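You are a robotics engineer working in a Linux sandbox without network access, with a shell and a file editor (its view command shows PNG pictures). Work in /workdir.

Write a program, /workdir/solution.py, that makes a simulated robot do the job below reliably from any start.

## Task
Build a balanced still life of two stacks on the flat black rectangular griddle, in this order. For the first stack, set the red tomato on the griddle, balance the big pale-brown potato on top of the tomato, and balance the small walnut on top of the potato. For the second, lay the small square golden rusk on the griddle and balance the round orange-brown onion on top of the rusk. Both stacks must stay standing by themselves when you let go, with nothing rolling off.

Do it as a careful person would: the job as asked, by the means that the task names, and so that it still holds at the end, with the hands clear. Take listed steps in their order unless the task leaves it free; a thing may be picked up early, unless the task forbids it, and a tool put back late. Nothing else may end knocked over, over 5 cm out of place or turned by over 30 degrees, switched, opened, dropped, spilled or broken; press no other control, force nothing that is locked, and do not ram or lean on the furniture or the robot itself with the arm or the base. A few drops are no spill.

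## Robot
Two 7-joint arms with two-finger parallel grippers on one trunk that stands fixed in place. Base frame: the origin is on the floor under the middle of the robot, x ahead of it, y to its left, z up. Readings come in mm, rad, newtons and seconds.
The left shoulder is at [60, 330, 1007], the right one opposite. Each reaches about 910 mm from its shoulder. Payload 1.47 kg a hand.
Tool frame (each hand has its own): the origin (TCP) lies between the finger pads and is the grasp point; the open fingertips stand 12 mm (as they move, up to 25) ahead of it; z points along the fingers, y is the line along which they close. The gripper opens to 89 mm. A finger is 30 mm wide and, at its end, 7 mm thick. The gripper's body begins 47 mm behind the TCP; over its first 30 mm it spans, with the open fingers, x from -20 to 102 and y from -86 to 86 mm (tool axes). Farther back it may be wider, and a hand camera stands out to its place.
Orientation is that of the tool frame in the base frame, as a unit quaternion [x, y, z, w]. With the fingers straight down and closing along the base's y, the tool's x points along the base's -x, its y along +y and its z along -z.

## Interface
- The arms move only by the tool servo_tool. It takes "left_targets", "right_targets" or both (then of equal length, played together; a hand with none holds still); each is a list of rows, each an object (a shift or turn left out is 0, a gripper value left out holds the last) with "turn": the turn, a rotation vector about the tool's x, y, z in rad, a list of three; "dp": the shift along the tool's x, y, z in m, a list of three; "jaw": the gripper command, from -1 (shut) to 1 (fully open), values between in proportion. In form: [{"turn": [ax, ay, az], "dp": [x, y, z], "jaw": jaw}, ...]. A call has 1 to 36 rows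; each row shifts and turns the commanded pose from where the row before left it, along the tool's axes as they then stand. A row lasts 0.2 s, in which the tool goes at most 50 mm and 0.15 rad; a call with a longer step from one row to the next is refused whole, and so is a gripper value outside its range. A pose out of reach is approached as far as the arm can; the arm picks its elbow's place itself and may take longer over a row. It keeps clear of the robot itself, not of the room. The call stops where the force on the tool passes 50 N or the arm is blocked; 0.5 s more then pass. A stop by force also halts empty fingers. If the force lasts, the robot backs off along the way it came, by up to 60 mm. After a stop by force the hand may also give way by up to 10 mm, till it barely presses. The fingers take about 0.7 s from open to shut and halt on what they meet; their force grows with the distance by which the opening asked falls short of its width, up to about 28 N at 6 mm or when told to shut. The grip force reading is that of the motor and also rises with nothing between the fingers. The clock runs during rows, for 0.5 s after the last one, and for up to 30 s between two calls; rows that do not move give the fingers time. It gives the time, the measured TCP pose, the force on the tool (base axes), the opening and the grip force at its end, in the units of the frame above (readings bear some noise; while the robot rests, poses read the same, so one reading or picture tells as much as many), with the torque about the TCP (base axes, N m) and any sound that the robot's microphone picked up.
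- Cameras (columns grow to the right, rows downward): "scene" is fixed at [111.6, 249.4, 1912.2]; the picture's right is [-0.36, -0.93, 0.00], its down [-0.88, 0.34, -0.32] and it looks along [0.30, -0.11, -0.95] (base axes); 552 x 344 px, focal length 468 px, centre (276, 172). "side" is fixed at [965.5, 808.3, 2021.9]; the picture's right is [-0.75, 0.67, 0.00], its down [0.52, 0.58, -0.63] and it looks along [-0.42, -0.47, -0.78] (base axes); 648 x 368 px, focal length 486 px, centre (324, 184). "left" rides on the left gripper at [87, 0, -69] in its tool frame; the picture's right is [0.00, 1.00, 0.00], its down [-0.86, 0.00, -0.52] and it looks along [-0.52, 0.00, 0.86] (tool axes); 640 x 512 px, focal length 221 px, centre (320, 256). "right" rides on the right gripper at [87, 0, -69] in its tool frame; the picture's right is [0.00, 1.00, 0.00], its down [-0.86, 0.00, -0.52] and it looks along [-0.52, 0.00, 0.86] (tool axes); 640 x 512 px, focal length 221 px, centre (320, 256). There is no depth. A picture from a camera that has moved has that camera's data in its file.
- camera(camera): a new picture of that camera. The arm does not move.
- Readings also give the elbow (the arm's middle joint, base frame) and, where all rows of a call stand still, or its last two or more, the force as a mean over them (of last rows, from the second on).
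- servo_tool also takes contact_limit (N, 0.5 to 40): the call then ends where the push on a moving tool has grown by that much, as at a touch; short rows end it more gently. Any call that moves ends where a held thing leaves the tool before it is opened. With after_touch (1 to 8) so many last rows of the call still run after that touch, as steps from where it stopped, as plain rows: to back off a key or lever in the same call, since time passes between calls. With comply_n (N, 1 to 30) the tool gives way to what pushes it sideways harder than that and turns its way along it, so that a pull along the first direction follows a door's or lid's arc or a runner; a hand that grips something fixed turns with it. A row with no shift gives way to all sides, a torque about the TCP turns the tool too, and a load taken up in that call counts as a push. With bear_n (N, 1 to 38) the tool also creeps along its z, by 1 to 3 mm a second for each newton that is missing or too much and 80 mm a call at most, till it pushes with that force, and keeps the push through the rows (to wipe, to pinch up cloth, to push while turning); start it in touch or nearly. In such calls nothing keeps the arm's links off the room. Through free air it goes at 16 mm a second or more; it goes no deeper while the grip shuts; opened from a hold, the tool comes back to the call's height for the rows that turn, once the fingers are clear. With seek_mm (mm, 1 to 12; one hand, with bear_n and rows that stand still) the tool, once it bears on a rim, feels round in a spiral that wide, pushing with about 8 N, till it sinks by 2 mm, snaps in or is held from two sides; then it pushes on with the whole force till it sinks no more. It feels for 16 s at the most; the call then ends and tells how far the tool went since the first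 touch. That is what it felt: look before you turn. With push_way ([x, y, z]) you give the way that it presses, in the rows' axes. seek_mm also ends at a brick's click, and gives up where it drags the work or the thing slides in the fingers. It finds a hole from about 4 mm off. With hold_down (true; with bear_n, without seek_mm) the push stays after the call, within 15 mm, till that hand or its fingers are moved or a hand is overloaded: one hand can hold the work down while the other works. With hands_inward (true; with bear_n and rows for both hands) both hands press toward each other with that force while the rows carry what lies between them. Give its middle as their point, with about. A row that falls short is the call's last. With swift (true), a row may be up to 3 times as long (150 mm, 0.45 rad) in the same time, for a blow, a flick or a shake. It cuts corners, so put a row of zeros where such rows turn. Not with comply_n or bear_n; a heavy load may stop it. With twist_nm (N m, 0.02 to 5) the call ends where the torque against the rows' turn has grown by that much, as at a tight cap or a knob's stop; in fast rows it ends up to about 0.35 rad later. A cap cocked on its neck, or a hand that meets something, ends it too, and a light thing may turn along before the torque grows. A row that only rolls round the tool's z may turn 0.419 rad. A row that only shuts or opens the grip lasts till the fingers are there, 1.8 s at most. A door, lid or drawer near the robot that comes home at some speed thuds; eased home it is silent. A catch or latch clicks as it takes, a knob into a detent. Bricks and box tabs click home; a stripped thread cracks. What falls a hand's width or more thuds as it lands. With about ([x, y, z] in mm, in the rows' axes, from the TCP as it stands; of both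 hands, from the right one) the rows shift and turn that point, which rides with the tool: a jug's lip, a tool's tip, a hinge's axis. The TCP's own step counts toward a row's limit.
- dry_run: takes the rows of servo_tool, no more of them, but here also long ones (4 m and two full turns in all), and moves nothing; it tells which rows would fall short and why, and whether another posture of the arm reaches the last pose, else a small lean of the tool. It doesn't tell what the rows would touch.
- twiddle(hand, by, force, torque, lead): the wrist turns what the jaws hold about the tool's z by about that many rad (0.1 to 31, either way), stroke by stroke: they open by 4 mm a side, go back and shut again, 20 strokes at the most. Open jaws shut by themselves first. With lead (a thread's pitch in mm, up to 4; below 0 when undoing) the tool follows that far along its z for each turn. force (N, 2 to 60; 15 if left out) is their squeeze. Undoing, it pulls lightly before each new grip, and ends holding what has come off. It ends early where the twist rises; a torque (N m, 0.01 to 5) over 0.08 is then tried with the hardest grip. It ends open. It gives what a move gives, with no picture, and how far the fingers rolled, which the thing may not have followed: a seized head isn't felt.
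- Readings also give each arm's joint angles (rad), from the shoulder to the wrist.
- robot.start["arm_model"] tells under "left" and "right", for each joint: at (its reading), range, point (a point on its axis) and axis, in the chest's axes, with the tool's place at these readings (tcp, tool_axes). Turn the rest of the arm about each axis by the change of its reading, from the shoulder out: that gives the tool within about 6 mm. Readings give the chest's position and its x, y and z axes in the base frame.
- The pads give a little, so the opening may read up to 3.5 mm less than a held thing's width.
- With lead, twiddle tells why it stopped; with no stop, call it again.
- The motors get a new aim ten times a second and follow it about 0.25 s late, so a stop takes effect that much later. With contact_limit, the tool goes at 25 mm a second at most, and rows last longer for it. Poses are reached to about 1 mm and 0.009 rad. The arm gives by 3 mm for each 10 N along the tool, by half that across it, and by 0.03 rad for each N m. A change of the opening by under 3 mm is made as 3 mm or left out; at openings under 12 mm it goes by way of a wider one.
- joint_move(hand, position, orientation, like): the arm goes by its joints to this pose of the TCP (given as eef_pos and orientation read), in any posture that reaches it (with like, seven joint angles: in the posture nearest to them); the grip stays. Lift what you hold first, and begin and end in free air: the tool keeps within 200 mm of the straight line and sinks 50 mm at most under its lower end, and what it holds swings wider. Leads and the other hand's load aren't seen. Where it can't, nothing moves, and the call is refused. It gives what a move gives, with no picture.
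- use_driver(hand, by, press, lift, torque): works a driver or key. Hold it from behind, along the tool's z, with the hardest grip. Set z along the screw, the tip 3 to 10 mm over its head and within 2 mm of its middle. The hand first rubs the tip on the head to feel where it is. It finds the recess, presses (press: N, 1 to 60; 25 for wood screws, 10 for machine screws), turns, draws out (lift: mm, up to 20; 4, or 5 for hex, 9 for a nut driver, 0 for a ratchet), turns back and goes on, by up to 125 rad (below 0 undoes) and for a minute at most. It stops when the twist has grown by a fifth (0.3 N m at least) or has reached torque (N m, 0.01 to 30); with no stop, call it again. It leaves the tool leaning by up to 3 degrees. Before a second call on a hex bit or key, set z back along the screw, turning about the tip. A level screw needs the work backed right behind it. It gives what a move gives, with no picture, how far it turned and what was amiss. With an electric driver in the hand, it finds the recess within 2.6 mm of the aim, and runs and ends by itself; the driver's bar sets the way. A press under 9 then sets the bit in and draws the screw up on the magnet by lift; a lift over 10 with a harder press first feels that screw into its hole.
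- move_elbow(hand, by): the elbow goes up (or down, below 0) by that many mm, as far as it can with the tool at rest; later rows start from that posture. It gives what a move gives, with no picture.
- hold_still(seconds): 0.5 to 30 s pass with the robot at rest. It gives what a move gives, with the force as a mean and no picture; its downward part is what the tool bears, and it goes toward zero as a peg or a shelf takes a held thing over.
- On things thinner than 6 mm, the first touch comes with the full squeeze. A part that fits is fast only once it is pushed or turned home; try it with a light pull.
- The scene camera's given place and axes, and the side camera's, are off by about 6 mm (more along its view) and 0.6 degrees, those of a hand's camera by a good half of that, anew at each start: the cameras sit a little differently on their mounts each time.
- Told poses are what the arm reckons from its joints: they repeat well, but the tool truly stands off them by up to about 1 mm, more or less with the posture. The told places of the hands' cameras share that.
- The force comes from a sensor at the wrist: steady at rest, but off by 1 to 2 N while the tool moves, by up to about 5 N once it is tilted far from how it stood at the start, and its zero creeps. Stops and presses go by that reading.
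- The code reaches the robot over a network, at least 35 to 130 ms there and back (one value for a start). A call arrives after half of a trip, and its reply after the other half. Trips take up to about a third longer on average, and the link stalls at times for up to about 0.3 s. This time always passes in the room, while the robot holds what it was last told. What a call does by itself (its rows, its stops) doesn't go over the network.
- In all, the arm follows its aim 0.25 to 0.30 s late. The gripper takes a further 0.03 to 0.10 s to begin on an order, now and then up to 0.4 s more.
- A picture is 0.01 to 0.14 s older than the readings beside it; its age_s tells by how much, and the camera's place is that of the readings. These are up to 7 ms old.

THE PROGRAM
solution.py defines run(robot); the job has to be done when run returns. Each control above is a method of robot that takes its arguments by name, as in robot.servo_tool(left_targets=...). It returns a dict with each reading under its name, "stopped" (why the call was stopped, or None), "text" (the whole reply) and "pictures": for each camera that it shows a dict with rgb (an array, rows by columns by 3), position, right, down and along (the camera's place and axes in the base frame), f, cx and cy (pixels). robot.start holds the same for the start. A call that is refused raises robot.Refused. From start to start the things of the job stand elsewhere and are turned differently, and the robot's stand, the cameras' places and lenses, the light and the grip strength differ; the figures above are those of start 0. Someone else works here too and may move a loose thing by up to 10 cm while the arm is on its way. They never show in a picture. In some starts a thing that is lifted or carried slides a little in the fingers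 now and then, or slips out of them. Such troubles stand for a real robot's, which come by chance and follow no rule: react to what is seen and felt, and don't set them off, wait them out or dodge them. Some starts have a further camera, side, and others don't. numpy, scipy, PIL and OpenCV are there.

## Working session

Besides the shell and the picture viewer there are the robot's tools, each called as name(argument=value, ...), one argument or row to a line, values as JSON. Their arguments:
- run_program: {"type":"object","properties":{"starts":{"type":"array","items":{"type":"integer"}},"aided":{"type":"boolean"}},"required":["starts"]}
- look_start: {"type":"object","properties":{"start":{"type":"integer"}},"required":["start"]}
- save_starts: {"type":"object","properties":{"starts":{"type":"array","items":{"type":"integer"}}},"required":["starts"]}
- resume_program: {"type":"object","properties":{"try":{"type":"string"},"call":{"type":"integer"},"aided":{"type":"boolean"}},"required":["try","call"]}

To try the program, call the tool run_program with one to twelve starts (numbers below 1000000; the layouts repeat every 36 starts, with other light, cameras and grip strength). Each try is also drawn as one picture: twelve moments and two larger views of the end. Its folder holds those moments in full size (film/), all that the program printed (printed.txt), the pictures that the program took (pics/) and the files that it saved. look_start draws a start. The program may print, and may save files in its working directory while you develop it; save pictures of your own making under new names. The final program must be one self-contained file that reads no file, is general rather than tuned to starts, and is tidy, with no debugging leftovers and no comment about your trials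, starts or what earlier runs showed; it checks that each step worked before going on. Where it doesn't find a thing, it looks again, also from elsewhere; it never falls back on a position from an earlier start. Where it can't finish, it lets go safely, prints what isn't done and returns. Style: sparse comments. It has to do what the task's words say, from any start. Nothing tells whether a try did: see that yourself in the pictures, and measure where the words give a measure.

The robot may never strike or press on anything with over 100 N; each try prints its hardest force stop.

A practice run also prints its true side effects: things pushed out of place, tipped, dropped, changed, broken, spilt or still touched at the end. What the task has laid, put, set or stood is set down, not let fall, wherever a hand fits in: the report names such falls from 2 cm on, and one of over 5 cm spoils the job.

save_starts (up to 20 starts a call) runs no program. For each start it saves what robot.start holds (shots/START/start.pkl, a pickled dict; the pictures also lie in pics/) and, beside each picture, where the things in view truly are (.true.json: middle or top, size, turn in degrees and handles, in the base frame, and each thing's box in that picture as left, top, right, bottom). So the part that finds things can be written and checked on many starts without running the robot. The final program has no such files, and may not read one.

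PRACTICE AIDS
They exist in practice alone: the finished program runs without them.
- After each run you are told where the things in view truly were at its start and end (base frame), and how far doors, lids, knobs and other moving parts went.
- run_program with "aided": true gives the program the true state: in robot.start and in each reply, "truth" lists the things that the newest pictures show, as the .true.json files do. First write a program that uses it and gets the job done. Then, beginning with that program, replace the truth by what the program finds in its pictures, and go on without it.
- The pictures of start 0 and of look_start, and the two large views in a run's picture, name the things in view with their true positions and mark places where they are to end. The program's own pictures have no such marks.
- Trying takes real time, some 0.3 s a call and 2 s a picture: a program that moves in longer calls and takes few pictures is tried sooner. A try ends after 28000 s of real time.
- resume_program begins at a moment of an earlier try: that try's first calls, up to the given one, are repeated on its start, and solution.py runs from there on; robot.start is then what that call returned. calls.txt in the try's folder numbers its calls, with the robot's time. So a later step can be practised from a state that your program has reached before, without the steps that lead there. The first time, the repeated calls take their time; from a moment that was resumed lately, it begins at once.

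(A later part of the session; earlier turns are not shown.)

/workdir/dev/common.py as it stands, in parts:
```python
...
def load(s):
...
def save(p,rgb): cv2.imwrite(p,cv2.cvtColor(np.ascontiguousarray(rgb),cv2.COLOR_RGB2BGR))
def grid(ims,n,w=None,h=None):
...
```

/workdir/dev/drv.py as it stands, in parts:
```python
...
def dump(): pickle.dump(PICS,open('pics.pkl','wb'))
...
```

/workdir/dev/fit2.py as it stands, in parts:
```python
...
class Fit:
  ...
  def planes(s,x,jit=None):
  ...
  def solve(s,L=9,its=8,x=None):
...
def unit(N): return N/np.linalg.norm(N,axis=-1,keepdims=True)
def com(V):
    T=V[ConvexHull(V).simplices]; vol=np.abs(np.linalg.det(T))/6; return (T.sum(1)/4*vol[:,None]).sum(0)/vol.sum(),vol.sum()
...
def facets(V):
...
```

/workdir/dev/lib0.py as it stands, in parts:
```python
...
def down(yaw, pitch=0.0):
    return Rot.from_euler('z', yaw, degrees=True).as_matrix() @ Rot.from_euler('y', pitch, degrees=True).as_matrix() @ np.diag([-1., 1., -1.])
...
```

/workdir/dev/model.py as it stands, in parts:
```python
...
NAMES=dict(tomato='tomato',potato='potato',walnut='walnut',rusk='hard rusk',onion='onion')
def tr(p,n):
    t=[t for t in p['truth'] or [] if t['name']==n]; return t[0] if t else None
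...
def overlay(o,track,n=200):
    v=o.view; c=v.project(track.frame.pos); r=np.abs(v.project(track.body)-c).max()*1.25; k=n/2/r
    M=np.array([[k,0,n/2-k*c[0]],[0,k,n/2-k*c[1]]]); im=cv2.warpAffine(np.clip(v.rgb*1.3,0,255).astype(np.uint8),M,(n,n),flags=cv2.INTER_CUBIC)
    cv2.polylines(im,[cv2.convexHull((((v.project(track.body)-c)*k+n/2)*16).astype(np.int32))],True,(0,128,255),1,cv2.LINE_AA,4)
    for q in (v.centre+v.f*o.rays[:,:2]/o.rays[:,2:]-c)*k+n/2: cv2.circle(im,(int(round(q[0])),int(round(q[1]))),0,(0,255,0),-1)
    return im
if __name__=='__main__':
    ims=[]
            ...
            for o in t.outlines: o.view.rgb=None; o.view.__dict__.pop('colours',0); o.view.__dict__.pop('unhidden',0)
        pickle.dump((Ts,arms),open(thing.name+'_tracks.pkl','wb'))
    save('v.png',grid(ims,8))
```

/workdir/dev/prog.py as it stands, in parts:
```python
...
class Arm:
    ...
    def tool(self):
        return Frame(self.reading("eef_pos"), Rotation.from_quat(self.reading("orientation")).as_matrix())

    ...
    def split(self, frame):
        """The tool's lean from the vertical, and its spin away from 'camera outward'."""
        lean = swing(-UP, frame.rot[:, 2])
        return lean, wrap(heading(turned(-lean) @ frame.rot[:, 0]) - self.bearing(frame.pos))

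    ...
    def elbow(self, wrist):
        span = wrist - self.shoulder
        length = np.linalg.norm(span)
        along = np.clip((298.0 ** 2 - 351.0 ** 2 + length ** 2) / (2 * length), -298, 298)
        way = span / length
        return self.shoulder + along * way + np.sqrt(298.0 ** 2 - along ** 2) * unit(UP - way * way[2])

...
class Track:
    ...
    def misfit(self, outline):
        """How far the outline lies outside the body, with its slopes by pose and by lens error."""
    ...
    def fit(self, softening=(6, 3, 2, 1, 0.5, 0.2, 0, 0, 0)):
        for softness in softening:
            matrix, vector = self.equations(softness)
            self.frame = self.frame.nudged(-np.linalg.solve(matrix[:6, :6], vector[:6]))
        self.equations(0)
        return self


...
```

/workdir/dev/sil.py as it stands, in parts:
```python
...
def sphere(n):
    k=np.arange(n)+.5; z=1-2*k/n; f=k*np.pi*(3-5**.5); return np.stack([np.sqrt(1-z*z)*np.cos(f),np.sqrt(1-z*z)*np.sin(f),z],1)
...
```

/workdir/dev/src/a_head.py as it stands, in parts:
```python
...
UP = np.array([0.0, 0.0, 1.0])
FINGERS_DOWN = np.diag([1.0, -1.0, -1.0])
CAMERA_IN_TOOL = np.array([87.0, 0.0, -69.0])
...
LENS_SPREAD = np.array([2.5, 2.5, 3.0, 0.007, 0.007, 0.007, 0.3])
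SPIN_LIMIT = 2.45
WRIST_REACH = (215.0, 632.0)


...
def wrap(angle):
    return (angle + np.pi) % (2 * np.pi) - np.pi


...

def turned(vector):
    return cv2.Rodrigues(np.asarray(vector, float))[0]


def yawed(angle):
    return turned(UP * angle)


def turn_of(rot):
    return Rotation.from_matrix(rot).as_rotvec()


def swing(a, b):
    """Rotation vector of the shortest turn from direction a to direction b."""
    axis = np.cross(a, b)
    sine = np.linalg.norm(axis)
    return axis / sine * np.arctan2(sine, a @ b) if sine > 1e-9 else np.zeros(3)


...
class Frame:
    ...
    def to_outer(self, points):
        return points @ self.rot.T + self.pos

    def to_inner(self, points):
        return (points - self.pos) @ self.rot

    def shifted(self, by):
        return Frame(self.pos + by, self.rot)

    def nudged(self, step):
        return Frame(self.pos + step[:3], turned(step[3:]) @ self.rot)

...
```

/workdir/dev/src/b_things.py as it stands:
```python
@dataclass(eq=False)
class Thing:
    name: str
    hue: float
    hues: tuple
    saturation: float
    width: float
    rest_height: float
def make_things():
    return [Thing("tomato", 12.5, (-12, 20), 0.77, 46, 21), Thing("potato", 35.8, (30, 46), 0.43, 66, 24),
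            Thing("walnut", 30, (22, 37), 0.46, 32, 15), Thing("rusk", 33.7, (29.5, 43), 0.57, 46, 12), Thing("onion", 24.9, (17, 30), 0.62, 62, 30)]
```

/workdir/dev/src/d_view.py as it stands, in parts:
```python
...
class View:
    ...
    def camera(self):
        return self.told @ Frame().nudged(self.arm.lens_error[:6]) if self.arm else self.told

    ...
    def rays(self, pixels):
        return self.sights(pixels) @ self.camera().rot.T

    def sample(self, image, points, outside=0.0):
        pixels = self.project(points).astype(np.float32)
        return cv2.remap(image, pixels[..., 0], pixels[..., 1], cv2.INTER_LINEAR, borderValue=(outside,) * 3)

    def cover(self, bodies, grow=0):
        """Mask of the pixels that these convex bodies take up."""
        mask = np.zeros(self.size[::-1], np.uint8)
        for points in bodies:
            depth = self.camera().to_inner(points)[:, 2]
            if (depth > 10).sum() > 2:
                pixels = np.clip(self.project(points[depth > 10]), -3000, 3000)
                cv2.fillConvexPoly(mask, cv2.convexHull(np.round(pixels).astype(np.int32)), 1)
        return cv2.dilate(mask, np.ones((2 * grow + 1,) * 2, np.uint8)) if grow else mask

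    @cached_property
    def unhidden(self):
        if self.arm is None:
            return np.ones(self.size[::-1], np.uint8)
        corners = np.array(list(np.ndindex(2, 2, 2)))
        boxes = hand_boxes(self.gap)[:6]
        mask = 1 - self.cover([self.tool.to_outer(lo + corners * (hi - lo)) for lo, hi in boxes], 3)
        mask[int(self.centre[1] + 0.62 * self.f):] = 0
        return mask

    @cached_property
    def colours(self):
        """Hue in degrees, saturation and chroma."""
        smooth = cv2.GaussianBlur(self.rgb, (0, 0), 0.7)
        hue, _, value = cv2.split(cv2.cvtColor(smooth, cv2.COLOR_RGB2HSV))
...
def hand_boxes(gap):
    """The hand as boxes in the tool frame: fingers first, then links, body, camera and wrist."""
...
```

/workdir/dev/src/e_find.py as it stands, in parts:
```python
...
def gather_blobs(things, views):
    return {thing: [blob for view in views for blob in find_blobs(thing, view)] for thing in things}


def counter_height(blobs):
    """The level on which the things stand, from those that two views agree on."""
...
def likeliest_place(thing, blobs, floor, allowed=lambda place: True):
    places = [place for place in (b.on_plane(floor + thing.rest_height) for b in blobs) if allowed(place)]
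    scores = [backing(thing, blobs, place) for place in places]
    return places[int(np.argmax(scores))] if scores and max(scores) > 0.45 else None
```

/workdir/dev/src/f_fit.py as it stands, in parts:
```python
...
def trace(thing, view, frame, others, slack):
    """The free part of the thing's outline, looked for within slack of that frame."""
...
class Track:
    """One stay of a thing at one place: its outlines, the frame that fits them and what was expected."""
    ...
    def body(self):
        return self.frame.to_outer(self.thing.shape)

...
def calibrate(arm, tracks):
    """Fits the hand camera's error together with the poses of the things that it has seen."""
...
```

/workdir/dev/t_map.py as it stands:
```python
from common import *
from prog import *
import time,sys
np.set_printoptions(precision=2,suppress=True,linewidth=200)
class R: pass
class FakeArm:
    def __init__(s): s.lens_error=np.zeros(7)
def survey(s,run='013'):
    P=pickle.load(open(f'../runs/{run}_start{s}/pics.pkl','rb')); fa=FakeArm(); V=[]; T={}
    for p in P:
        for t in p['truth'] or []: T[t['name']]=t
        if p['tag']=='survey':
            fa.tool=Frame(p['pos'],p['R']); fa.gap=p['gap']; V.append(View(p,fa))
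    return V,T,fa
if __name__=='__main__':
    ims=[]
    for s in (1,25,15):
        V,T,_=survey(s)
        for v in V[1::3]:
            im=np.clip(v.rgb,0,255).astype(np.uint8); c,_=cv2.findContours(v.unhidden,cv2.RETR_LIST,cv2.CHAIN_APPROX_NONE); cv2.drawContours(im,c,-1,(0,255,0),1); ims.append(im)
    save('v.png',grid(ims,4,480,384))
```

View /workdir/dev/v.png

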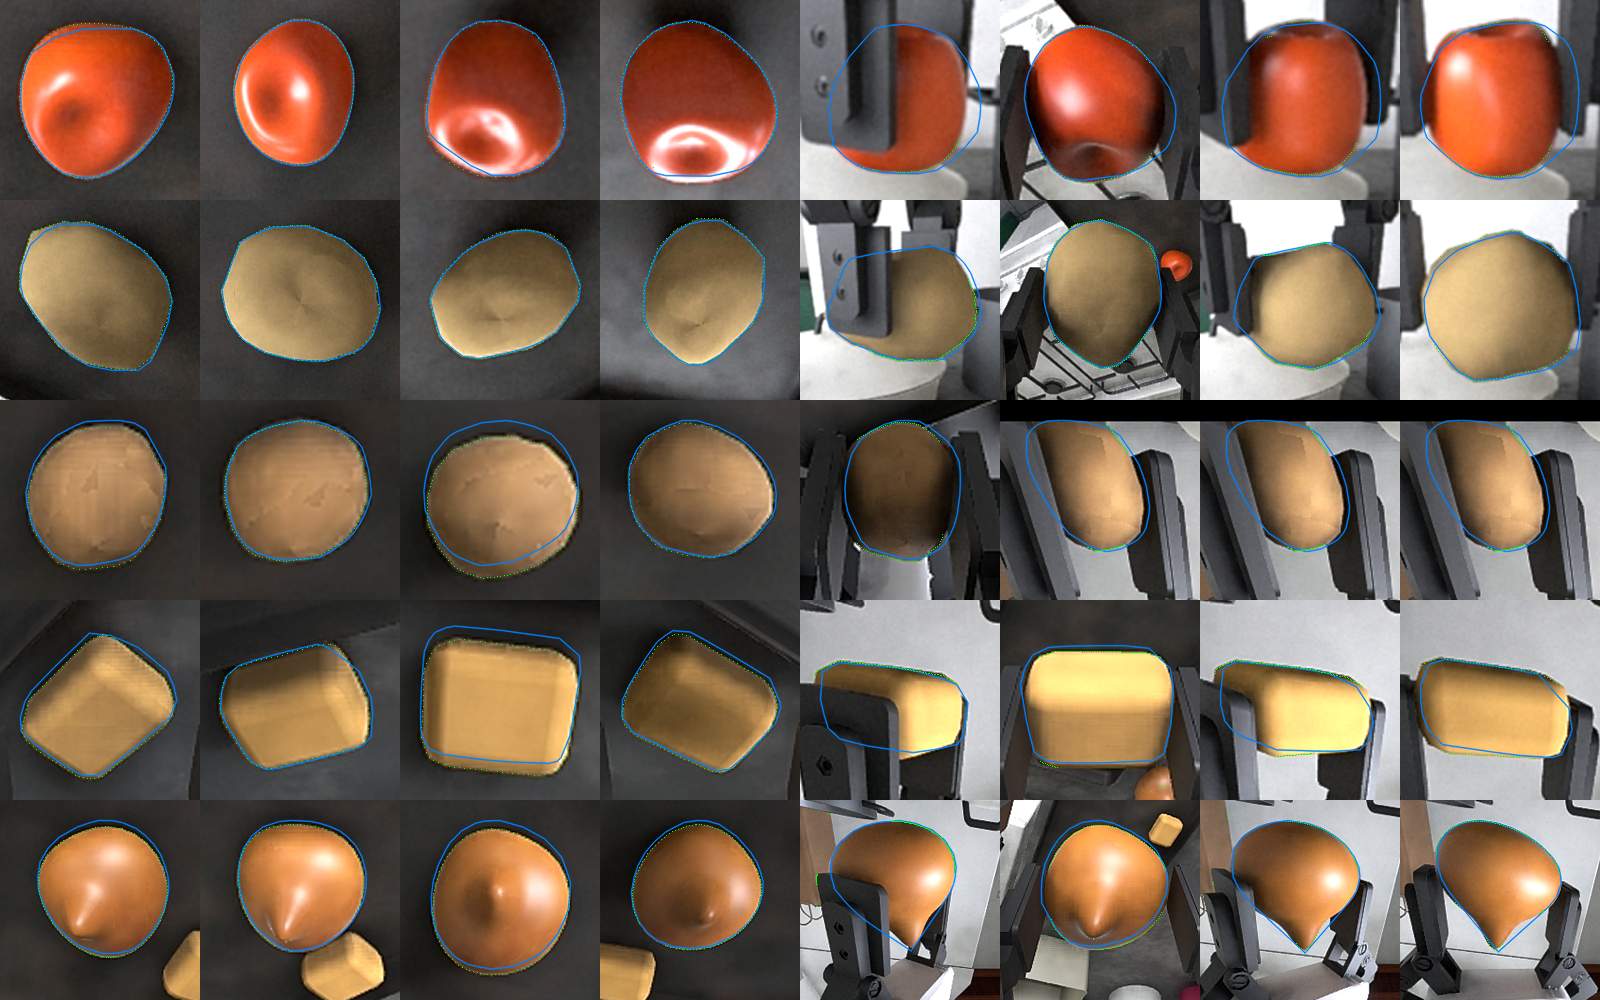

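```bash
cd /workdir/dev; cat > model2.py <<'EOF'
from model import *
import scipy.sparse as sp
from fit2 import com,facets,show
BOX=dict(tomato={(2,-1):21},onion={(2,-1):30},potato=(85,59,49),walnut=(37,31,30),rusk=(45,36,24))
def jac(track,o):
    e,J=track.misfit(o); cam=o.view.camera(); local=cam.to_inner(track.body)
    idx=cv2.convexHull((local[:,:2]/local[:,2:]).astype(np.float32),returnPoints=False)[:,0]; rim=local[idx]; along=np.roll(rim,-1,0)-rim
    N=unit(np.cross(along,rim)+1e-12); k=(o.rays@N.T).argmax(1); ac=np.cross(o.rays,N[k]); t=np.clip(-(rim[k]*ac).sum(1)/((along[k]*ac).sum(1)+1e-9),0,1)
    n=J[:,:3]@track.frame.rot; Jv=np.zeros((len(e),len(local),3)); r=np.arange(len(e))
    Jv[r,idx[k]]+=n*(1-t)[:,None]; Jv[r,np.roll(idx,-1)[k]]+=n*t[:,None]
    return e,J,Jv.reshape(len(e),-1)
SG=np.array(list(np.ndindex(2,2,2)))*2.-1
def refine(name,Ts,arms,its,soft=0,damp=3.,shape=True):
    th=Ts[0].thing; A=list(arms.values())
    for it in range(its):
        V=th.shape; nv=len(V); M=np.eye(3*nv)
        if name=='rusk': M=np.vstack([np.diag(np.tile(s,nv//8)) for s in SG])
        n0=14+6*len(Ts); n=n0+M.shape[1]; H=np.zeros((n,n)); g=np.zeros(n); E=[]
        for a in (0,1):
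            H[7*a:7*a+7,7*a:7*a+7]+=np.diag(LENS_SPREAD**-2); g[7*a:7*a+7]+=A[a].lens_error/LENS_SPREAD**2
        for k,t in enumerate(Ts):
            s=slice(14+6*k,20+6*k); off=np.r_[t.frame.pos-t.expected.pos,turn_of(t.frame.rot@t.expected.rot.T)]
            spread=np.array([.3,.3,.3,.001,.001,.004]) if k==0 else np.array([.5,.5,.6,.05,.05,.03])
            H[s,s]+=np.diag(spread**-2.); g[s]+=off/spread**2
            for o in t.outlines:
                e,J,Jv=jac(t,o); a=A.index(o.view.arm); F=np.zeros((len(e),n)); F[:,s]=J[:,:6]; F[:,7*a:7*a+7]=J[:,6:]; F[:,n0:]=Jv@M
                own=J[:,[6,7,12]]*[.4,.4,.15]; worth=40*max(o.share,.1)/len(e)/.2**2; rest=e
                for sc in (soft+.8,soft+.25):
                    w=worth/(1+(rest/sc)**2); S=np.linalg.solve(own.T*w@own+np.eye(3),own.T*w); rest=e-own@(S@e)
                H+=F.T*w@(F-own@(S@F)); g+=F.T*w@rest; E.append(rest)
        B=BOX[name]; B=B if isinstance(B,dict) else {(i,s):B[i]/2 for i in range(3) for s in (-1,1)}
        for (i,s),h in B.items():
            j=(V[:,i]*s).argmax(); r=np.zeros(3*nv); r[3*j+i]=s; r=np.r_[np.zeros(n0),r@M]; H+=np.outer(r,r)/.2**2; g+=r*(V[j,i]*s-h)/.2**2
        H[n0:,n0:]+=np.eye(M.shape[1])*(damp if shape else 1e6)
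        d=-np.linalg.solve(H,g)
        for a in (0,1): A[a].lens_error=A[a].lens_error+d[7*a:7*a+7]
        for k,t in enumerate(Ts): t.frame=t.frame.nudged(d[14+6*k:20+6*k])
        th.shape=V+(M@d[n0:]).reshape(-1,3)
    E=abs(np.concatenate(E)); print(name,len(th.shape),'err',np.percentile(E,[50,70,90]),A[0].lens_error*[1,1,1,100,100,100,1],A[1].lens_error*[1,1,1,100,100,100,1])
def decimate(V,n):
    V=V[ConvexHull(V).vertices]; D=sphere(4000); S=D@V.T; keep=np.ones(len(V),bool); h=S.max(1)
    while keep.sum()>n:
        T=np.where(keep,S,-99); o=np.argsort(T,1)[:,-2:]; a=np.take_along_axis(T,o,1)
        loss=np.bincount(o[:,1],(h-a[:,0])**2-(h-a[:,1])**2,len(V))+1e9*~keep; keep[loss.argmin()]=False
    return V[keep]
if __name__=='__main__':
  for name in sys.argv[1:]:
    Ts,arms=pickle.load(open(name+'_tracks.pkl','rb')); th=Ts[0].thing
    Ts=[t for t in Ts if len(t.outlines)>=4]
    for t in Ts: t.frame=t.expected
    if name=='rusk':
        u=np.array([[17,13,12],[21.5,13.5,8],[17.5,17,8],[22.5,14,1],[18,18,1],[21,16.5,6.]]); th.shape=np.vstack([u*s for s in SG])
    elif name=='onion': th.shape=decimate(th.shape+[0,0,4],200)
    elif name=='walnut': th.shape=decimate(th.shape+[0,1,2],200)
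    else: th.shape=decimate(th.shape,200)
    refine(name,Ts,arms,4,1.5,shape=False); refine(name,Ts,arms,5,1,damp=5); refine(name,Ts,arms,8,.2,damp=10)
    if name!='rusk':
        th.shape=decimate(th.shape,dict(tomato=100,potato=70,walnut=45,onion=90)[name])
    refine(name,Ts,arms,15,0,damp=15)
    print([t.frame.pos-t.expected.pos for t in Ts]); V=th.shape=np.round(th.shape,1); print(com(V),V.min(0),V.max(0))
    if name!='rusk': facets(V)
    else: print(V[-6:])
    print([round(float(t.fit((0,)).error),2) for t in Ts])
    np.save(name+'_m.npy',V); pickle.dump((Ts,arms),open(name+'_tracks2.pkl','wb'))
EOF
time python model2.py tomato potato walnut rusk onion 2>&1 | cut -c1-190
```

```text
tomato 200 err [0.17 0.31 0.67] [-0.33  0.93  0.01  0.68  0.54 -0.4   0.39] [-2.01 -1.79 -6.34 -2.86  1.96  1.3   0.51]
tomato 200 err [0.1  0.17 0.31] [ 0.64 -0.56  0.35 -0.43 -0.11 -0.51  0.57] [ 0.53  1.47 -2.41 -0.47  0.57  0.7  -1.02]
tomato 200 err [0.09 0.15 0.28] [ 0.64 -0.44  0.4  -0.41 -0.13 -0.41  0.63] [ 1.01  1.21 -2.84 -0.51  0.35  0.5  -0.85]
tomato 100 err [0.09 0.15 0.3 ] [ 0.74 -0.4   0.35 -0.46 -0.2  -0.45  0.71] [ 1.21  1.08 -3.04 -0.47  0.22  0.49 -0.75]
[array([-0.17,  0.11,  0.35]), array([-0.04,  0.16,  0.62]), array([-0.12,  0.32,  0.74])]
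(array([-1.42, -1.1 ,  0.01]), np.float64(51367.521833333325)) [-23.1 -24.8 -21.3] [21.  23.7 23. ]
facet 1 area 208 n [-0.14  0.02  0.99] slope 7.9 az 172 h 21.7 [[-13, 7], [-18, 0], [8, -7], [9, -3], [8, 3]]
facet 1 area 165 n [-0.17 -0.1   0.98] slope 11.5 az -150 h 22.1 [[8, -7], [-18, 0], [-16, -8], [2, -12]]
facet 1 area 75 n [-0.09  0.14  0.99] slope 9.9 az 122 h 21.9 [[-13, 7], [8, 3], [4, 7], [0, 10], [-9, 10]]
facet -1 area 215 n [ 0.14 -0.01 -0.99] slope 7.8 az -4 h 20.6 [[-6, -10], [0, -14], [6, -10], [8, 9], [1, 10]]
facet -1 area 90 n [ 0.04  0.02 -1.  ] slope 2.4 az 26 h 20.9 [[1, 10], [-11, -1], [-6, -10]]
facet -1 area 50 n [ 0.33 -0.02 -0.94] slope 19.2 az -3 h 21.1 [[6, -10], [12, -5], [8, 9]]
[0.7, 0.87, 0.79]
potato 200 err [0.19 0.3  0.55] [ 0.58  0.57  2.21  0.72 -0.14 -0.52  0.07] [ 1.46  0.49 -6.43 -2.25  0.06  0.76  1.4 ]
potato 200 err [0.1  0.16 0.3 ] [ 0.65  0.11  0.94  0.15 -0.09 -0.69  0.29] [ 1.38  1.62 -2.02 -0.12  0.18  0.59 -0.58]
potato 200 err [0.08 0.14 0.26] [ 0.61  0.11  0.65  0.11 -0.07 -0.6   0.2 ] [ 1.46  1.64 -2.42 -0.18  0.17  0.5  -0.61]
potato 70 err [0.09 0.14 0.28] [ 0.75  0.22  0.4   0.11 -0.14 -0.7   0.17] [ 1.59  1.8  -2.73 -0.11  0.09  0.47 -0.54]
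[array([-0.23, -0.03,  0.04]), array([0.01, 0.1 , 0.14])]
(array([ 0.56, -1.21, -2.23]), np.float64(134158.10966666666)) [-42.4 -29.5 -24.5] [42.1 29.5 24.5]
facet 1 area 138 n [0.1  0.18 0.98] slope 11.8 az 60 h 21.8 [[-16, 0], [24, 10], [18, 16]]
facet 1 area 137 n [-0.23  0.35  0.91] slope 24.5 az 123 h 25.3 [[-27, 0], [-16, 0], [-10, 18], [-24, 8]]
facet 1 area 130 n [ 0.12 -0.07  0.99] slope 8.3 az -30 h 23.0 [[22, -13], [-14, -6], [10, -18]]
facet -1 area 1018 n [-0.02 -0.02 -1.  ] slope 1.7 az -144 h 24.3 [[-11, 18], [-29, 8], [-11, -20], [10, -21], [21, -15]]
facet -1 area 110 n [ 0.08  0.05 -1.  ] slope 5.3 az 31 h 25.6 [[21, -15], [27, -9], [26, 7], [21, 12]]
facet -1 area 74 n [-0.2  -0.14 -0.97] slope 13.9 az -146 h 27.9 [[-11, -20], [-29, 8], [-28, -1]]
[0.67, 0.8]
walnut 200 err [0.09 0.15 0.26] [-0.02 -1.15 -2.91  0.71 -0.24 -0.74  0.21] [-0.15 -0.94  2.93 -0.34  1.16  0.68  0.33]
walnut 200 err [0.05 0.08 0.16] [-0.82 -1.41 -2.83  0.55  0.22 -0.66  0.05] [ 0.99 -0.51  2.3  -0.13  0.48  0.42 -0.02]
walnut 200 err [0.04 0.07 0.14] [-0.67 -1.52 -2.83  0.51  0.13 -0.68 -0.  ] [ 1.15 -0.42  2.45 -0.01  0.38  0.34 -0.11]
walnut 45 err [0.09 0.15 0.3 ] [-0.7  -1.43 -2.75  0.56  0.14 -0.67  0.17] [ 1.32 -1.08  2.55 -0.29  0.3   0.15 -0.07]
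[array([ 0.13, -0.7 , -0.11]), array([-0.36,  0.34, -0.22]), array([-0.24, -0.03, -0.12]), array([-0.02,  0.02, -0.03])]
(array([ 0.35, -0.11, -1.12]), np.float64(17700.221166666666)) [-18.5 -15.6 -15.1] [18.5 15.4 15. ]
facet 1 area 47 n [ 0.3  -0.2   0.93] slope 20.9 az -34 h 14.6 [[-2, -5], [12, -5], [3, 1]]
facet 1 area 35 n [ 0.4  -0.03  0.92] slope 23.5 az -5 h 14.9 [[13, 2], [3, 1], [12, -5]]
facet 1 area 32 n [ 0.29 -0.3   0.91] slope 24.6 az -47 h 14.6 [[12, -5], [-2, -5], [6, -10]]
facet -1 area 188 n [-0.08 -0.01 -1.  ] slope 4.7 az -171 h 14.5 [[-11, 5], [5, -10], [8, 8], [2, 9]]
facet -1 area 94 n [-0.16 -0.09 -0.98] slope 10.6 az -152 h 15.0 [[-11, 5], [-12, -2], [-8, -8], [5, -10]]
facet -1 area 45 n [ 0.04 -0.02 -1.  ] slope 2.7 az -26 h 15.6 [[5, -10], [11, -5], [8, 8]]
[0.79, 1.15, 0.56, 0.83]
rusk 48 err [0.17 0.29 0.61] [-1.08 -2.06 -7.45  0.71  0.4  -0.46  0.38] [ 3.11  1.46 -0.68 -0.32 -0.81 -0.27 -0.59]
rusk 48 err [0.09 0.15 0.25] [-0.43 -1.4  -2.15  0.71  0.06 -0.64 -0.06] [ 2.06 -1.05  2.97  0.09 -0.18  0.12 -0.36]
rusk 48 err [0.07 0.11 0.22] [-0.35 -1.54 -2.21  0.6   0.01 -0.64 -0.08] [ 1.54 -0.84  3.31  0.37  0.12  0.34 -0.39]
rusk 48 err [0.07 0.11 0.22] [-0.29 -1.51 -2.23  0.61 -0.03 -0.65 -0.06] [ 1.48 -0.86  3.22  0.27  0.14  0.39 -0.39]
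[array([ 0.55, -0.88, -0.14]), array([-0.98,  0.24, -0.52]), array([-0.14,  0.43,  0.02]), array([0.4 , 0.15, 0.02])]
(array([-0., -0., -0.]), np.float64(32068.598666666676)) [-22.6 -17.9 -12. ] [22.6 17.9 12. ]
[[14.2  9.8 12. ]
 [20.1 11.5  9.6]
 [15.5 15.8  9.4]
 [22.6  9.9  4. ]
 [14.3 17.9  4.2]
 [20.2 15.6  5.3]]
[0.61, 0.76, 0.48, 0.56]
onion 200 err [0.17 0.3  0.81] [-1.89  0.94 -3.24  1.64  0.83 -0.33  0.03] [-0.01 -3.65  4.62 -2.12 -0.23  1.68 -1.93]
onion 200 err [0.1  0.16 0.52] [-1.66 -0.16 -3.44  0.96  0.68 -0.55  0.02] [ 0.39 -0.49  3.7  -0.4  -0.21  1.28 -0.44]
onion 200 err [0.08 0.13 0.46] [-1.3  -0.71 -3.69  0.63  0.5  -0.56  0.06] [ 0.71 -0.57  3.12 -0.6   0.19  0.44 -0.2 ]
onion 90 err [0.12 0.2  0.49] [-1.06 -0.72 -3.78  0.56  0.34 -0.56  0.17] [ 0.83 -0.8   3.02 -0.86  0.3   0.15 -0.  ]
[array([ 0.33, -0.3 , -0.06]), array([-0.35, -0.18, -0.17]), array([-0.04, -0.03, -0.14]), array([-0.39,  0.21,  0.21]), array([-0.48,  0.39, -0.18]), array([-0.14,  0.28,  0.15])]
(array([ 0.67, -0.26, -5.81]), np.float64(102615.48233333335)) [-29.4 -31.3 -30.1] [33.  32.5 29.6]
facet -1 area 155 n [ 0.31 -0.13 -0.94] slope 19.4 az -23 h 29.1 [[-3, -14], [17, -16], [12, 0]]
facet -1 area 121 n [ 0.22 -0.02 -0.98] slope 12.5 az -5 h 28.8 [[-3, -14], [12, 0], [-1, 4]]
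facet -1 area 108 n [ 0.26  0.2  -0.95] slope 19.0 az 37 h 28.6 [[-1, 4], [12, 0], [10, 18]]
[0.71, 1.51, 0.92, 1.65, 0.91, 0.88]
real	0m21.831s
user	0m34.216s
sys	0m0.243s
```

```bash
cd /workdir/dev; cat > mkthings.py <<'EOF'
import numpy as np, textwrap
def block(n):
    V=np.load(n+'_m.npy')
    if n=='rusk': V=V[-6:]
    V=V[np.argsort(V[:,2])]
    t=' '.join(','.join('%d'%round(x*10) for x in v) for v in V)
    return '    "%s": """\n'%n+textwrap.indent(textwrap.fill(t,108,break_on_hyphens=False),' '*8)+'""",\n'
src='''# ---------------------------------------------------------------- the things

# Corners of each convex shape in 0.1 mm, as the thing rests on a level top; of the rusk, one eighth.
SHAPES = {
'''+''.join(block(n) for n in ('tomato','potato','walnut','rusk','onion'))+'''}


@dataclass(eq=False)
class Thing:
    name: str
    hue: float
    hues: tuple
    saturation: float
    wobble: float          # how much its resting tilt varies
    free_tilt: float       # up to this tilt it is set down just as it lay
    seat: tuple = None     # x and y of the flat on its top, and that flat's normal
    base: "Thing" = None

    def __post_init__(self):
        self.shape = np.array(SHAPES[self.name].replace(",", " ").split(), float).reshape(-1, 3) / 10
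        if self.name == "rusk":
            self.shape = np.vstack([self.shape * signs for signs in 2 * CORNERS - 1])
        hull = ConvexHull(self.shape)
        self.faces = hull.equations
        wedges = self.shape[hull.simplices]
        self.mass_centre = np.average(wedges.sum(1) / 4, axis=0, weights=abs(np.linalg.det(wedges)))
        self.rest_height = -self.shape[:, 2].min()
        self.width = np.ptp(self.shape, axis=0) @ [0.4, 0.4, 0.2]
        self.skin = self.surface(np.zeros(3), directions(300))

    def surface(self, inside, ways):
        """Where rays from a point inside leave the shape."""
        depth = -(self.faces[:, :3] @ inside + self.faces[:, 3])
        return inside + ways * (depth / np.maximum(ways @ self.faces[:, :3].T, 1e-9)).min(-1, keepdims=True)

    def underside(self, frame):
        """The direction, in its own axes, that is to point down when it is set down."""
        return -frame.rot[2] if frame.tilt < self.free_tilt else -UP * np.sign(frame.rot[2, 2])

    def top(self, frame):
        """Point and normal of the flat that is uppermost in that frame."""
        x, y, normal = self.seat if frame.rot[2, 2] > 0 else (*self.mass_centre[:2], -UP)
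        point = self.surface(np.array([x, y, 0.0]), UP * np.sign(normal[2]))
        return frame.to_outer(point), frame.rot @ unit(np.array(normal))


def make_things():
    """The things in the order in which they are set down."""
    tomato = Thing("tomato", 12.5, (-12, 20), 0.77, 0.02, 0.0, (-2.5, -1.0, (-0.15, -0.02, 1.0)))
    potato = Thing("potato", 35.8, (30, 46), 0.43, 0.02, 0.0, (3.0, 0.0, (0.11, 0.07, 1.0)), tomato)
    walnut = Thing("walnut", 30.0, (22, 37), 0.46, 0.05, np.pi, base=potato)
    rusk = Thing("rusk", 33.7, (29.5, 43), 0.57, 0.01, 0.0, (0.0, 0.0, UP))
    onion = Thing("onion", 24.9, (17, 30), 0.62, 0.07, 0.4, base=rusk)
    return [tomato, potato, walnut, rusk, onion]


'''
open('src/b_things.py','w').write(src)
EOF
python mkthings.py; python - <<'EOF'
p='/workdir/dev/src/a_head.py'; s=open(p).read()
s=s.replace("FINGERS_DOWN =","CORNERS = np.array(list(np.ndindex(2, 2, 2)))\nFINGERS_DOWN =")
s=s.replace("WRIST_REACH = (215.0, 632.0)\n","WRIST_REACH = (215.0, 628.0)\nGRIDDLE = np.array([420.0, 200.0, 22.0])\nGRIDDLE_FLOOR = 4.0\n")
s=s.replace('''def turned(vector):''','''def directions(count):
    z = 1 - (2 * np.arange(count) + 1) / count
    angle = np.arange(count) * np.pi * (3 - np.sqrt(5))
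    return np.c_[np.sqrt(1 - z ** 2) * np.cos(angle), np.sqrt(1 - z ** 2) * np.sin(angle), z]


def turned(vector):''')
s=s.replace('''    def nudged(self, step):''','''    def moved(self, x=0.0, z=0.0):
        return self.shifted(self.rot @ [x, 0.0, z])

    def nudged(self, step):''')
open(p,'w').write(s)
p='/workdir/dev/src/d_view.py'; s=open(p).read()
s=s.replace('''        corners = np.array(list(np.ndindex(2, 2, 2)))
''','').replace("lo + corners *","lo + CORNERS *")
open(p,'w').write(s)
EOF
cat >> src/f_fit.py <<'EOF'
def best_pose(thing, place, outlines, resting=True):
    """Tries all turns about the vertical and, if the thing does not seem upright, all other poses."""
    nearest = sorted(outlines, key=lambda o: np.linalg.norm(o.view.told.pos - place) / np.sqrt(o.share))[:5]

    def best_of(turns, spread):
        tracks = [Track(thing, Frame(place, rot), spread, nearest).fit((5, 2, 1, 0.5)) for rot in turns]
        tracks = sorted(tracks, key=lambda track: track.cost)[:4]
        return min((Track(thing, Frame(place, t.expected.rot), spread, outlines).fit() for t in tracks),
                   key=lambda track: track.cost)

    yaws = [yawed(angle) for angle in np.arange(18) * np.pi / 9]
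    upright = best_of(yaws, [30, 30, 2.5 if resting else 30, thing.wobble, thing.wobble, 1.0])
    if upright.error < 1.25 or not resting:
        return upright
    lying = best_of([yaw @ turned(swing(way, UP)) for way in directions(16) for yaw in yaws[::3]], [30] * 3 + [1] * 3)
    return lying if lying.cost < 0.7 * upright.cost - 10 else upright


EOF
cat > src/g_room.py <<'EOF'
# ---------------------------------------------------------------- the counter and what stands on it

def depth_points(view, others, floor):
    """Points that this view and its neighbours agree on, by a sweep of level planes."""
    def pinhole(v):
        return np.array([[v.f, 0, v.centre[0]], [0, v.f, v.centre[1]], [0, 0, 1]]) @ v.camera().rot.T

    def mean(image):
        return cv2.blur(image, (7, 7))

    own, seen = cv2.split(view.shades[::2, ::2])
    own_mean = mean(own)
    own_spread = mean(own * own) - own_mean ** 2
    eye, to_ray = view.camera().pos, np.linalg.inv(pinhole(view)) @ np.diag([2, 2, 1])
    drops = 1 / np.linspace(1 / (eye[2] - floor + 900), 1 / (eye[2] - floor - 230), 90)
    scores = np.zeros((len(drops), *own.shape), np.float32)
    for score, drop in zip(scores, drops):
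        count = np.zeros_like(own)
        for other in others:
            warp = pinhole(other) @ (drop * np.eye(3) - np.outer(eye - other.camera().pos, UP)) @ to_ray
            shade, shown = cv2.split(cv2.warpPerspective(
                other.shades, warp, own.shape[::-1], flags=cv2.INTER_LINEAR | cv2.WARP_INVERSE_MAP))
            shade_mean, shown = mean(shade), mean(shown) > 0.999
            spread = own_spread + mean(shade * shade) - shade_mean ** 2
            likeness = 2 * (mean(shade * own) - shade_mean * own_mean) / (spread + 2e-4)
            score += shown * np.maximum(likeness / (1 + 4 * (shade_mean - own_mean) ** 2), 0) ** 2
            count += shown
        score /= np.maximum(count, 2.5)
    best, top = scores.argmax(0), scores.max(0)
    scores[abs(np.arange(len(drops))[:, None, None] - best) <= 4] = 0
    rows, columns = np.nonzero((top > 0.5) & (scores.max(0) < 0.8 * top) & (mean(seen) > 0.999))
    rays = view.rays(2 * np.c_[columns, rows])
    steep = rays[:, 2] < -0.35
    return eye + rays[steep] * (drops[best[rows, columns]][steep] / -rays[steep, 2])[:, None]


def tall_points(views, floor, area, cell=7.0):
    """The tops of everything that stands higher than the griddle, where two views bear it out."""
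    shape = ((area[1] - area[0]) // cell).astype(int)
    heights = np.zeros((len(views), *shape))
    for height, view in zip(heights, views):
        others = sorted(views, key=lambda other: np.linalg.norm(other.told.pos - view.told.pos))
        points = depth_points(view, others[1:5], floor)
        cells = ((points[:, :2] - area[0]) // cell).astype(int)
        inside = ((cells >= 0) & (cells < shape)).all(1)
        np.maximum.at(height, tuple(cells[inside].T), points[inside, 2] - floor)
    height = np.sort(heights, axis=0)[-2]
    labels, _ = ndimage.label(height > 42, np.ones((3, 3)))
    tall = (labels > 0) & (np.bincount(labels.ravel())[labels] > 5)
    return np.c_[area[0] + (np.argwhere(tall) + 0.5) * cell, floor + height[tall]]


def find_griddle(views, floor, middle, cell=2.0, span=500):
    """Fits the rim, a line that is brighter than the wall inside it; gives its frame, or None."""
    steps = (np.arange(span) - span / 2) * cell
    x, y = np.meshgrid(middle[0] + steps, middle[1] + steps)
    plane = np.dstack([x, y, np.full_like(x, floor + GRIDDLE[2])])
    slopes, count = np.zeros((span, span, 2), np.float32), np.zeros((span, span, 1), np.float32)
    for view in views:
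        shade, shown = cv2.split(view.sample(view.shades, plane))
        shown = cv2.erode(shown, np.ones((3, 3)))[..., None] > 0.999
        slope = np.dstack(np.gradient(shade)[::-1])
        slopes += shown * slope / (np.linalg.norm(slope, axis=2, keepdims=True) + 0.03)
        count += shown
    slopes /= count + 0.5
    half = np.round((GRIDDLE[:2] / 2 - 4) / cell).astype(int)
    best, found = 0.0, None
    for angle in np.radians(np.arange(0, 180, 0.75)):
        rot = yawed(angle)[:2, :2]
        warp = np.c_[rot, (np.eye(2) - rot) @ [span / 2, span / 2]]
        own = cv2.warpAffine(slopes, warp, (span, span), flags=cv2.INTER_LINEAR | cv2.WARP_INVERSE_MAP)
        own = own @ rot.astype(np.float32)
        ends, sides = cv2.blur(own[..., 0], (1, 2 * half[1] - 7)), cv2.blur(own[..., 1], (2 * half[0] - 7, 1))
        score = sum(np.sqrt(np.maximum(sign * np.roll(edge, -sign * by, axis), 0)) / 4
                    for edge, by, axis in ((ends, half[0], 1), (sides, half[1], 0)) for sign in (1, -1))
        if score.max() > best:
            row, column = np.unravel_index(score.argmax(), score.shape)
            best, found = score.max(), Frame(np.r_[middle[:2] + rot @ steps[[column, row]], floor], yawed(angle))
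    return found if best > 0.5 else None


class Room:
    """What is known of the counter, and how close the arm comes to it."""

    def __init__(self, arm, floor):
        self.arm, self.floor = arm, floor
        self.griddle, self.tall, self.tracks = None, np.zeros((0, 3)), {}

    def note_tall(self, tops):
        """Keeps what is neither food nor robot, as columns down to the counter."""
        keep = np.hypot(tops[:, 0] - self.arm.shoulder[0], abs(tops[:, 1]) - abs(self.arm.shoulder[1])) > 130
        for thing, track in self.tracks.items():
            outside = (track.frame.to_inner(tops) @ thing.faces[:, :3].T + thing.faces[:, 3]).max(1)
            keep &= outside > 22
        columns = (tops[keep, None] - np.arange(0, 240, 18)[:, None] * UP).reshape(-1, 3)
        self.tall = columns[columns[:, 2] > self.floor + 10]

    def on_griddle(self, place, margin=0.0):
        return bool(self.griddle) and (abs(self.griddle.to_inner(place)[:2]) < GRIDDLE[:2] / 2 - margin).all()

    def ground(self, place):
        return self.floor + GRIDDLE_FLOOR * self.on_griddle(place)

    def bodies(self, but):
        return [track.body for thing, track in self.tracks.items() if thing is not but]

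    def obstacles(self, *but):
        points = [self.tall] + [t.frame.to_outer(t.thing.skin) for t in self.tracks.values() if t.thing not in but]
        if self.griddle:
            corners = np.array([[1, 1, 2], [-1, 1, 2], [-1, -1, 2], [1, -1, 2]]) * GRIDDLE / 2
            rim = np.vstack([np.linspace(a, b, 70) for a, b in zip(corners, np.roll(corners, 1, axis=0))])
            points += [self.griddle.to_outer(rim * [1, 1, share]) for share in (1.0, 0.5)]
        return np.vstack(points)

    def clearance(self, tool, gap, points, load=None):
        """Least distance from the hand, the arm and a load (thing, frame in the tool) to the points."""
        boxes = hand_boxes(gap)
        local = tool.to_inner(points)
        local = local[(abs(local - [30, 0, -130]) < [120, 130, 220]).all(1)]
        outside = np.maximum(boxes[:, 0] - local[:, None], local[:, None] - boxes[:, 1])
        distances = [np.linalg.norm(np.maximum(outside, 0), axis=2) + np.minimum(outside.max(2), 0)]
        bulk = boxes[6:, :1] + CORNERS * (boxes[6:, 1:] - boxes[6:, :1])
        distances.append(tool.to_outer(bulk)[..., 2] - self.floor - GRIDDLE_FLOOR)
        if load:
            thing, frame = load
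            near = frame.to_inner(local[np.linalg.norm(local - frame.pos, axis=1) < 85])
            distances.append((near @ thing.faces[:, :3].T + thing.faces[:, 3]).max(1))
        wrist = self.arm.wrist(tool)
        joints = [self.arm.shoulder, self.arm.elbow(wrist), wrist, tool.moved(z=-247).pos]
        high = points[points[:, 2] > self.floor + 90]
        for a, b in zip(joints, joints[1:]):
            share = np.clip((high - a) @ (b - a) / ((b - a) @ (b - a)), 0, 1)
            distances.append(np.linalg.norm(high - a - share[:, None] * (b - a), axis=1) - 65)
        return min(d.min(initial=40.0) for d in distances)


EOF
python - <<'EOF'
p='/workdir/dev/src/d_view.py'; s=open(p).read()
s=s.replace('''    @cached_property
    def colours(self):''','''    @cached_property
    def shades(self):
        """Log brightness, with the unhidden mask as a second channel."""
        return np.dstack([cv2.GaussianBlur(np.log(self.rgb.mean(2) + 12), (0, 0), 0.9), self.unhidden])

    @cached_property
    def colours(self):''')
open(p,'w').write(s)
EOF
sh build.sh; cat > t_room.py <<'EOF'
from t_map import *
from model import NAMES
for s in (1,2,15,21,25,29):
    V,T,fa=survey(s); t0=time.time(); th=make_things(); B=gather_blobs(th,V); z=counter_height(B); tr={}
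    P={t:likeliest_place(t,B[t],z) for t in th}
    for t in th:
        O=[trace(t,v,Frame(P[t]),[P[o]+o.shape*1.1 for o in th if o is not t],20) for v in V]; O=[o for o in O if o and o.share>.4]
        tr[t]=best_pose(t,P[t],O,False)
    calibrate(fa,list(tr.values())); fl=np.median([k.body[:,2].min() for k in tr.values()])
    t1=time.time(); g=find_griddle(V,fl,np.mean(list(P.values()),0)); G=T['iron griddle']
    print(s,'z %.1f floor %.1f'%(z,fl),fa.lens_error*[1,1,1,100,100,100,1],'griddle',g and (g.pos-G['centre'])[:2],g and round(np.degrees(g.yaw)-G['yaw'],1),'t %.1f %.1f'%(t1-t0,time.time()-t1))
    print('    ',' | '.join('%d %s %d %.1f'%(len(k.outlines),(k.frame.pos-T[NAMES[t.name]]['centre']).round(1),np.degrees(wrap(k.frame.yaw-np.radians(T[NAMES[t.name]]['yaw']))),k.fit((0,)).error) for t,k in tr.items()))
EOF
python t_room.py
```

```text
1 z 886.4 floor 886.4 [ 0.29 -0.12  1.82 -0.03  0.24 -0.04  0.14] griddle [-6.35 -4.56] 0.0 t 2.6 1.3
     10 [-0.2 -1.2  1.5] -5 1.5 | 7 [-0.4 -2.   1.2] -2 1.3 | 0 [ 0.1  0.7 -3.5] 0 inf | 0 [-481.6  -43.8   -3.6] 147 inf | 3 [ 0.8 -1.1 -3.4] -1 1.1
2 z 885.7 floor 892.4 [ 1.77 -2.15 -3.1   0.21 -0.43 -0.48 -0.09] griddle [193.53 -86.79] 90.8 t 2.9 1.1
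     11 [-2.3 -0.6  4. ] -16 1.9 | 9 [-2.6 -0.7  3.7] -3 1.7 | 0 [-7.9 -1.7 -4.2] 0 inf | 0 [-412.5  -52.8   -4.3] 67 inf | 4 [-4.4 -4.2  3.7] -2 1.2
15 z 887.3 floor 887.3 [ 1.54 -1.89  0.97 -0.11  0.01 -0.14  0.25] griddle [-2.45  1.47] 180.0 t 3.0 1.1
     8 [-2.1  4.  -1.1] 11 1.5 | 9 [-0.7  2.2  0.3] -2 1.4 | 0 [-2.3  3.9 -2.6] 45 inf | 0 [-365.6  276.    -2.7] 153 inf | 5 [ 2.2  2.8 -4.4] 0 1.0
21 z 887.7 floor 889.7 [ 0.41 -0.59  0.51 -0.01  0.17  0.24  0.16] griddle [-6.72 -2.8 ] 0.0 t 3.3 1.1
     10 [-0.6 -0.8  0.6] 1 1.6 | 8 [-0.6 -2.1  0.5] -2 1.0 | 11 [-0.1 -0.5 -0.3] 5 1.0 | 9 [ 0.5 -0.8 -1.7] -179 0.8 | 5 [-0.1 -1.1 -1.4] -1 1.0
25 z 886.3 floor 890.8 [-1.07 -1.93 -3.59  0.1   0.24 -0.64 -0.04] griddle [-7.16 -2.44] 179.2 t 3.4 1.1
     12 [ 0.3 -0.5  1.4] -5 1.4 | 9 [ 0.2 -0.7  1.9] 0 0.8 | 12 [0.6 0.1 1.2] 2 0.8 | 9 [ 0.1 -1.3  0.8] -179 0.8 | 5 [ 0.4 -1.3 -0.1] -1 0.9
29 z 886.4 floor 884.0 [-5.84 -1.67  2.53  0.12  0.09 -0.31  0.14] griddle [1.86 3.49] 180.0 t 3.1 1.1
     11 [ 1.9  1.6 -3.6] -5 1.5 | 9 [-0.1  1.1 -6.1] -2 1.6 | 12 [ 1.1  2.4 -4.9] 1 0.9 | 9 [ 3.2  1.5 -5.5] 179 0.8 | 6 [ 3.9  1.1 -6.3] 1 0.9
```

```bash
cd /workdir/dev; cat > t_blob.py <<'EOF'
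from t_map import *
from model import NAMES,overlay
ims=[]
for s in (1,2,8,9,15,21,25,29):
    V,T,fa=survey(s); th=make_things(); row=[]
    if s in (8,9): V=V[3:]
    F={t:Frame(np.array(T[NAMES[t.name]]['centre']),yawed(np.radians(T[NAMES[t.name]]['yaw']))) for t in th}
    for t in th:
        st=[]
        for v in V:
            m=v.cover([F[t].to_outer(t.shape*.8)])
            if m.sum()>40 and (m&v.unhidden).sum()==m.sum() and not m[0].any(): st.append([np.median(v.colours[k][m>0]) for k in range(3)])
        st=np.array(st); row.append('%4.1f±%.1f %.2f±%.2f %3d'%(st[:,0].mean(),st[:,0].std(),st[:,1].mean(),st[:,1].std(),st[:,2].mean()))
        if s in (2,15) and t.name in ('tomato','potato'):
            O=[trace(t,v,F[t],[F[o].to_outer(o.shape) for o in th if o is not t],20) for v in V]; O=[o for o in O if o]
            k=Track(t,F[t],[3,3,3,.01,.01,.01],O).fit(); ims+=[overlay(o,k) for o in (O*2)[:8]]
    print('%2d'%s,' | '.join(row))
save('v.png',grid(ims,8))
EOF
python t_blob.py
```

```text
 1 11.7±0.9 0.74±0.02  99 | 36.9±0.2 0.44±0.01  57 | 30.6±0.4 0.48±0.00  53 | 35.8±0.1 0.55±0.00  94 | 24.8±0.4 0.59±0.01  89
 2 11.3±0.6 0.74±0.02  73 | 36.7±0.4 0.42±0.01  54 | 30.4±0.4 0.48±0.01  34 | 34.3±0.1 0.56±0.00  79 | 23.7±0.4 0.57±0.01  63Traceback (most recent call last):
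  File "/workdir/dev/t_blob.py", line 13, in <module>
    st=np.array(st); row.append('%4.1f±%.1f %.2f±%.2f %3d'%(st[:,0].mean(),st[:,0].std(),st[:,1].mean(),st[:,1].std(),st[:,2].mean()))
                                                            ~~^^^^^
IndexError: too many indices for array: array is 1-dimensional, but 2 were indexed
```

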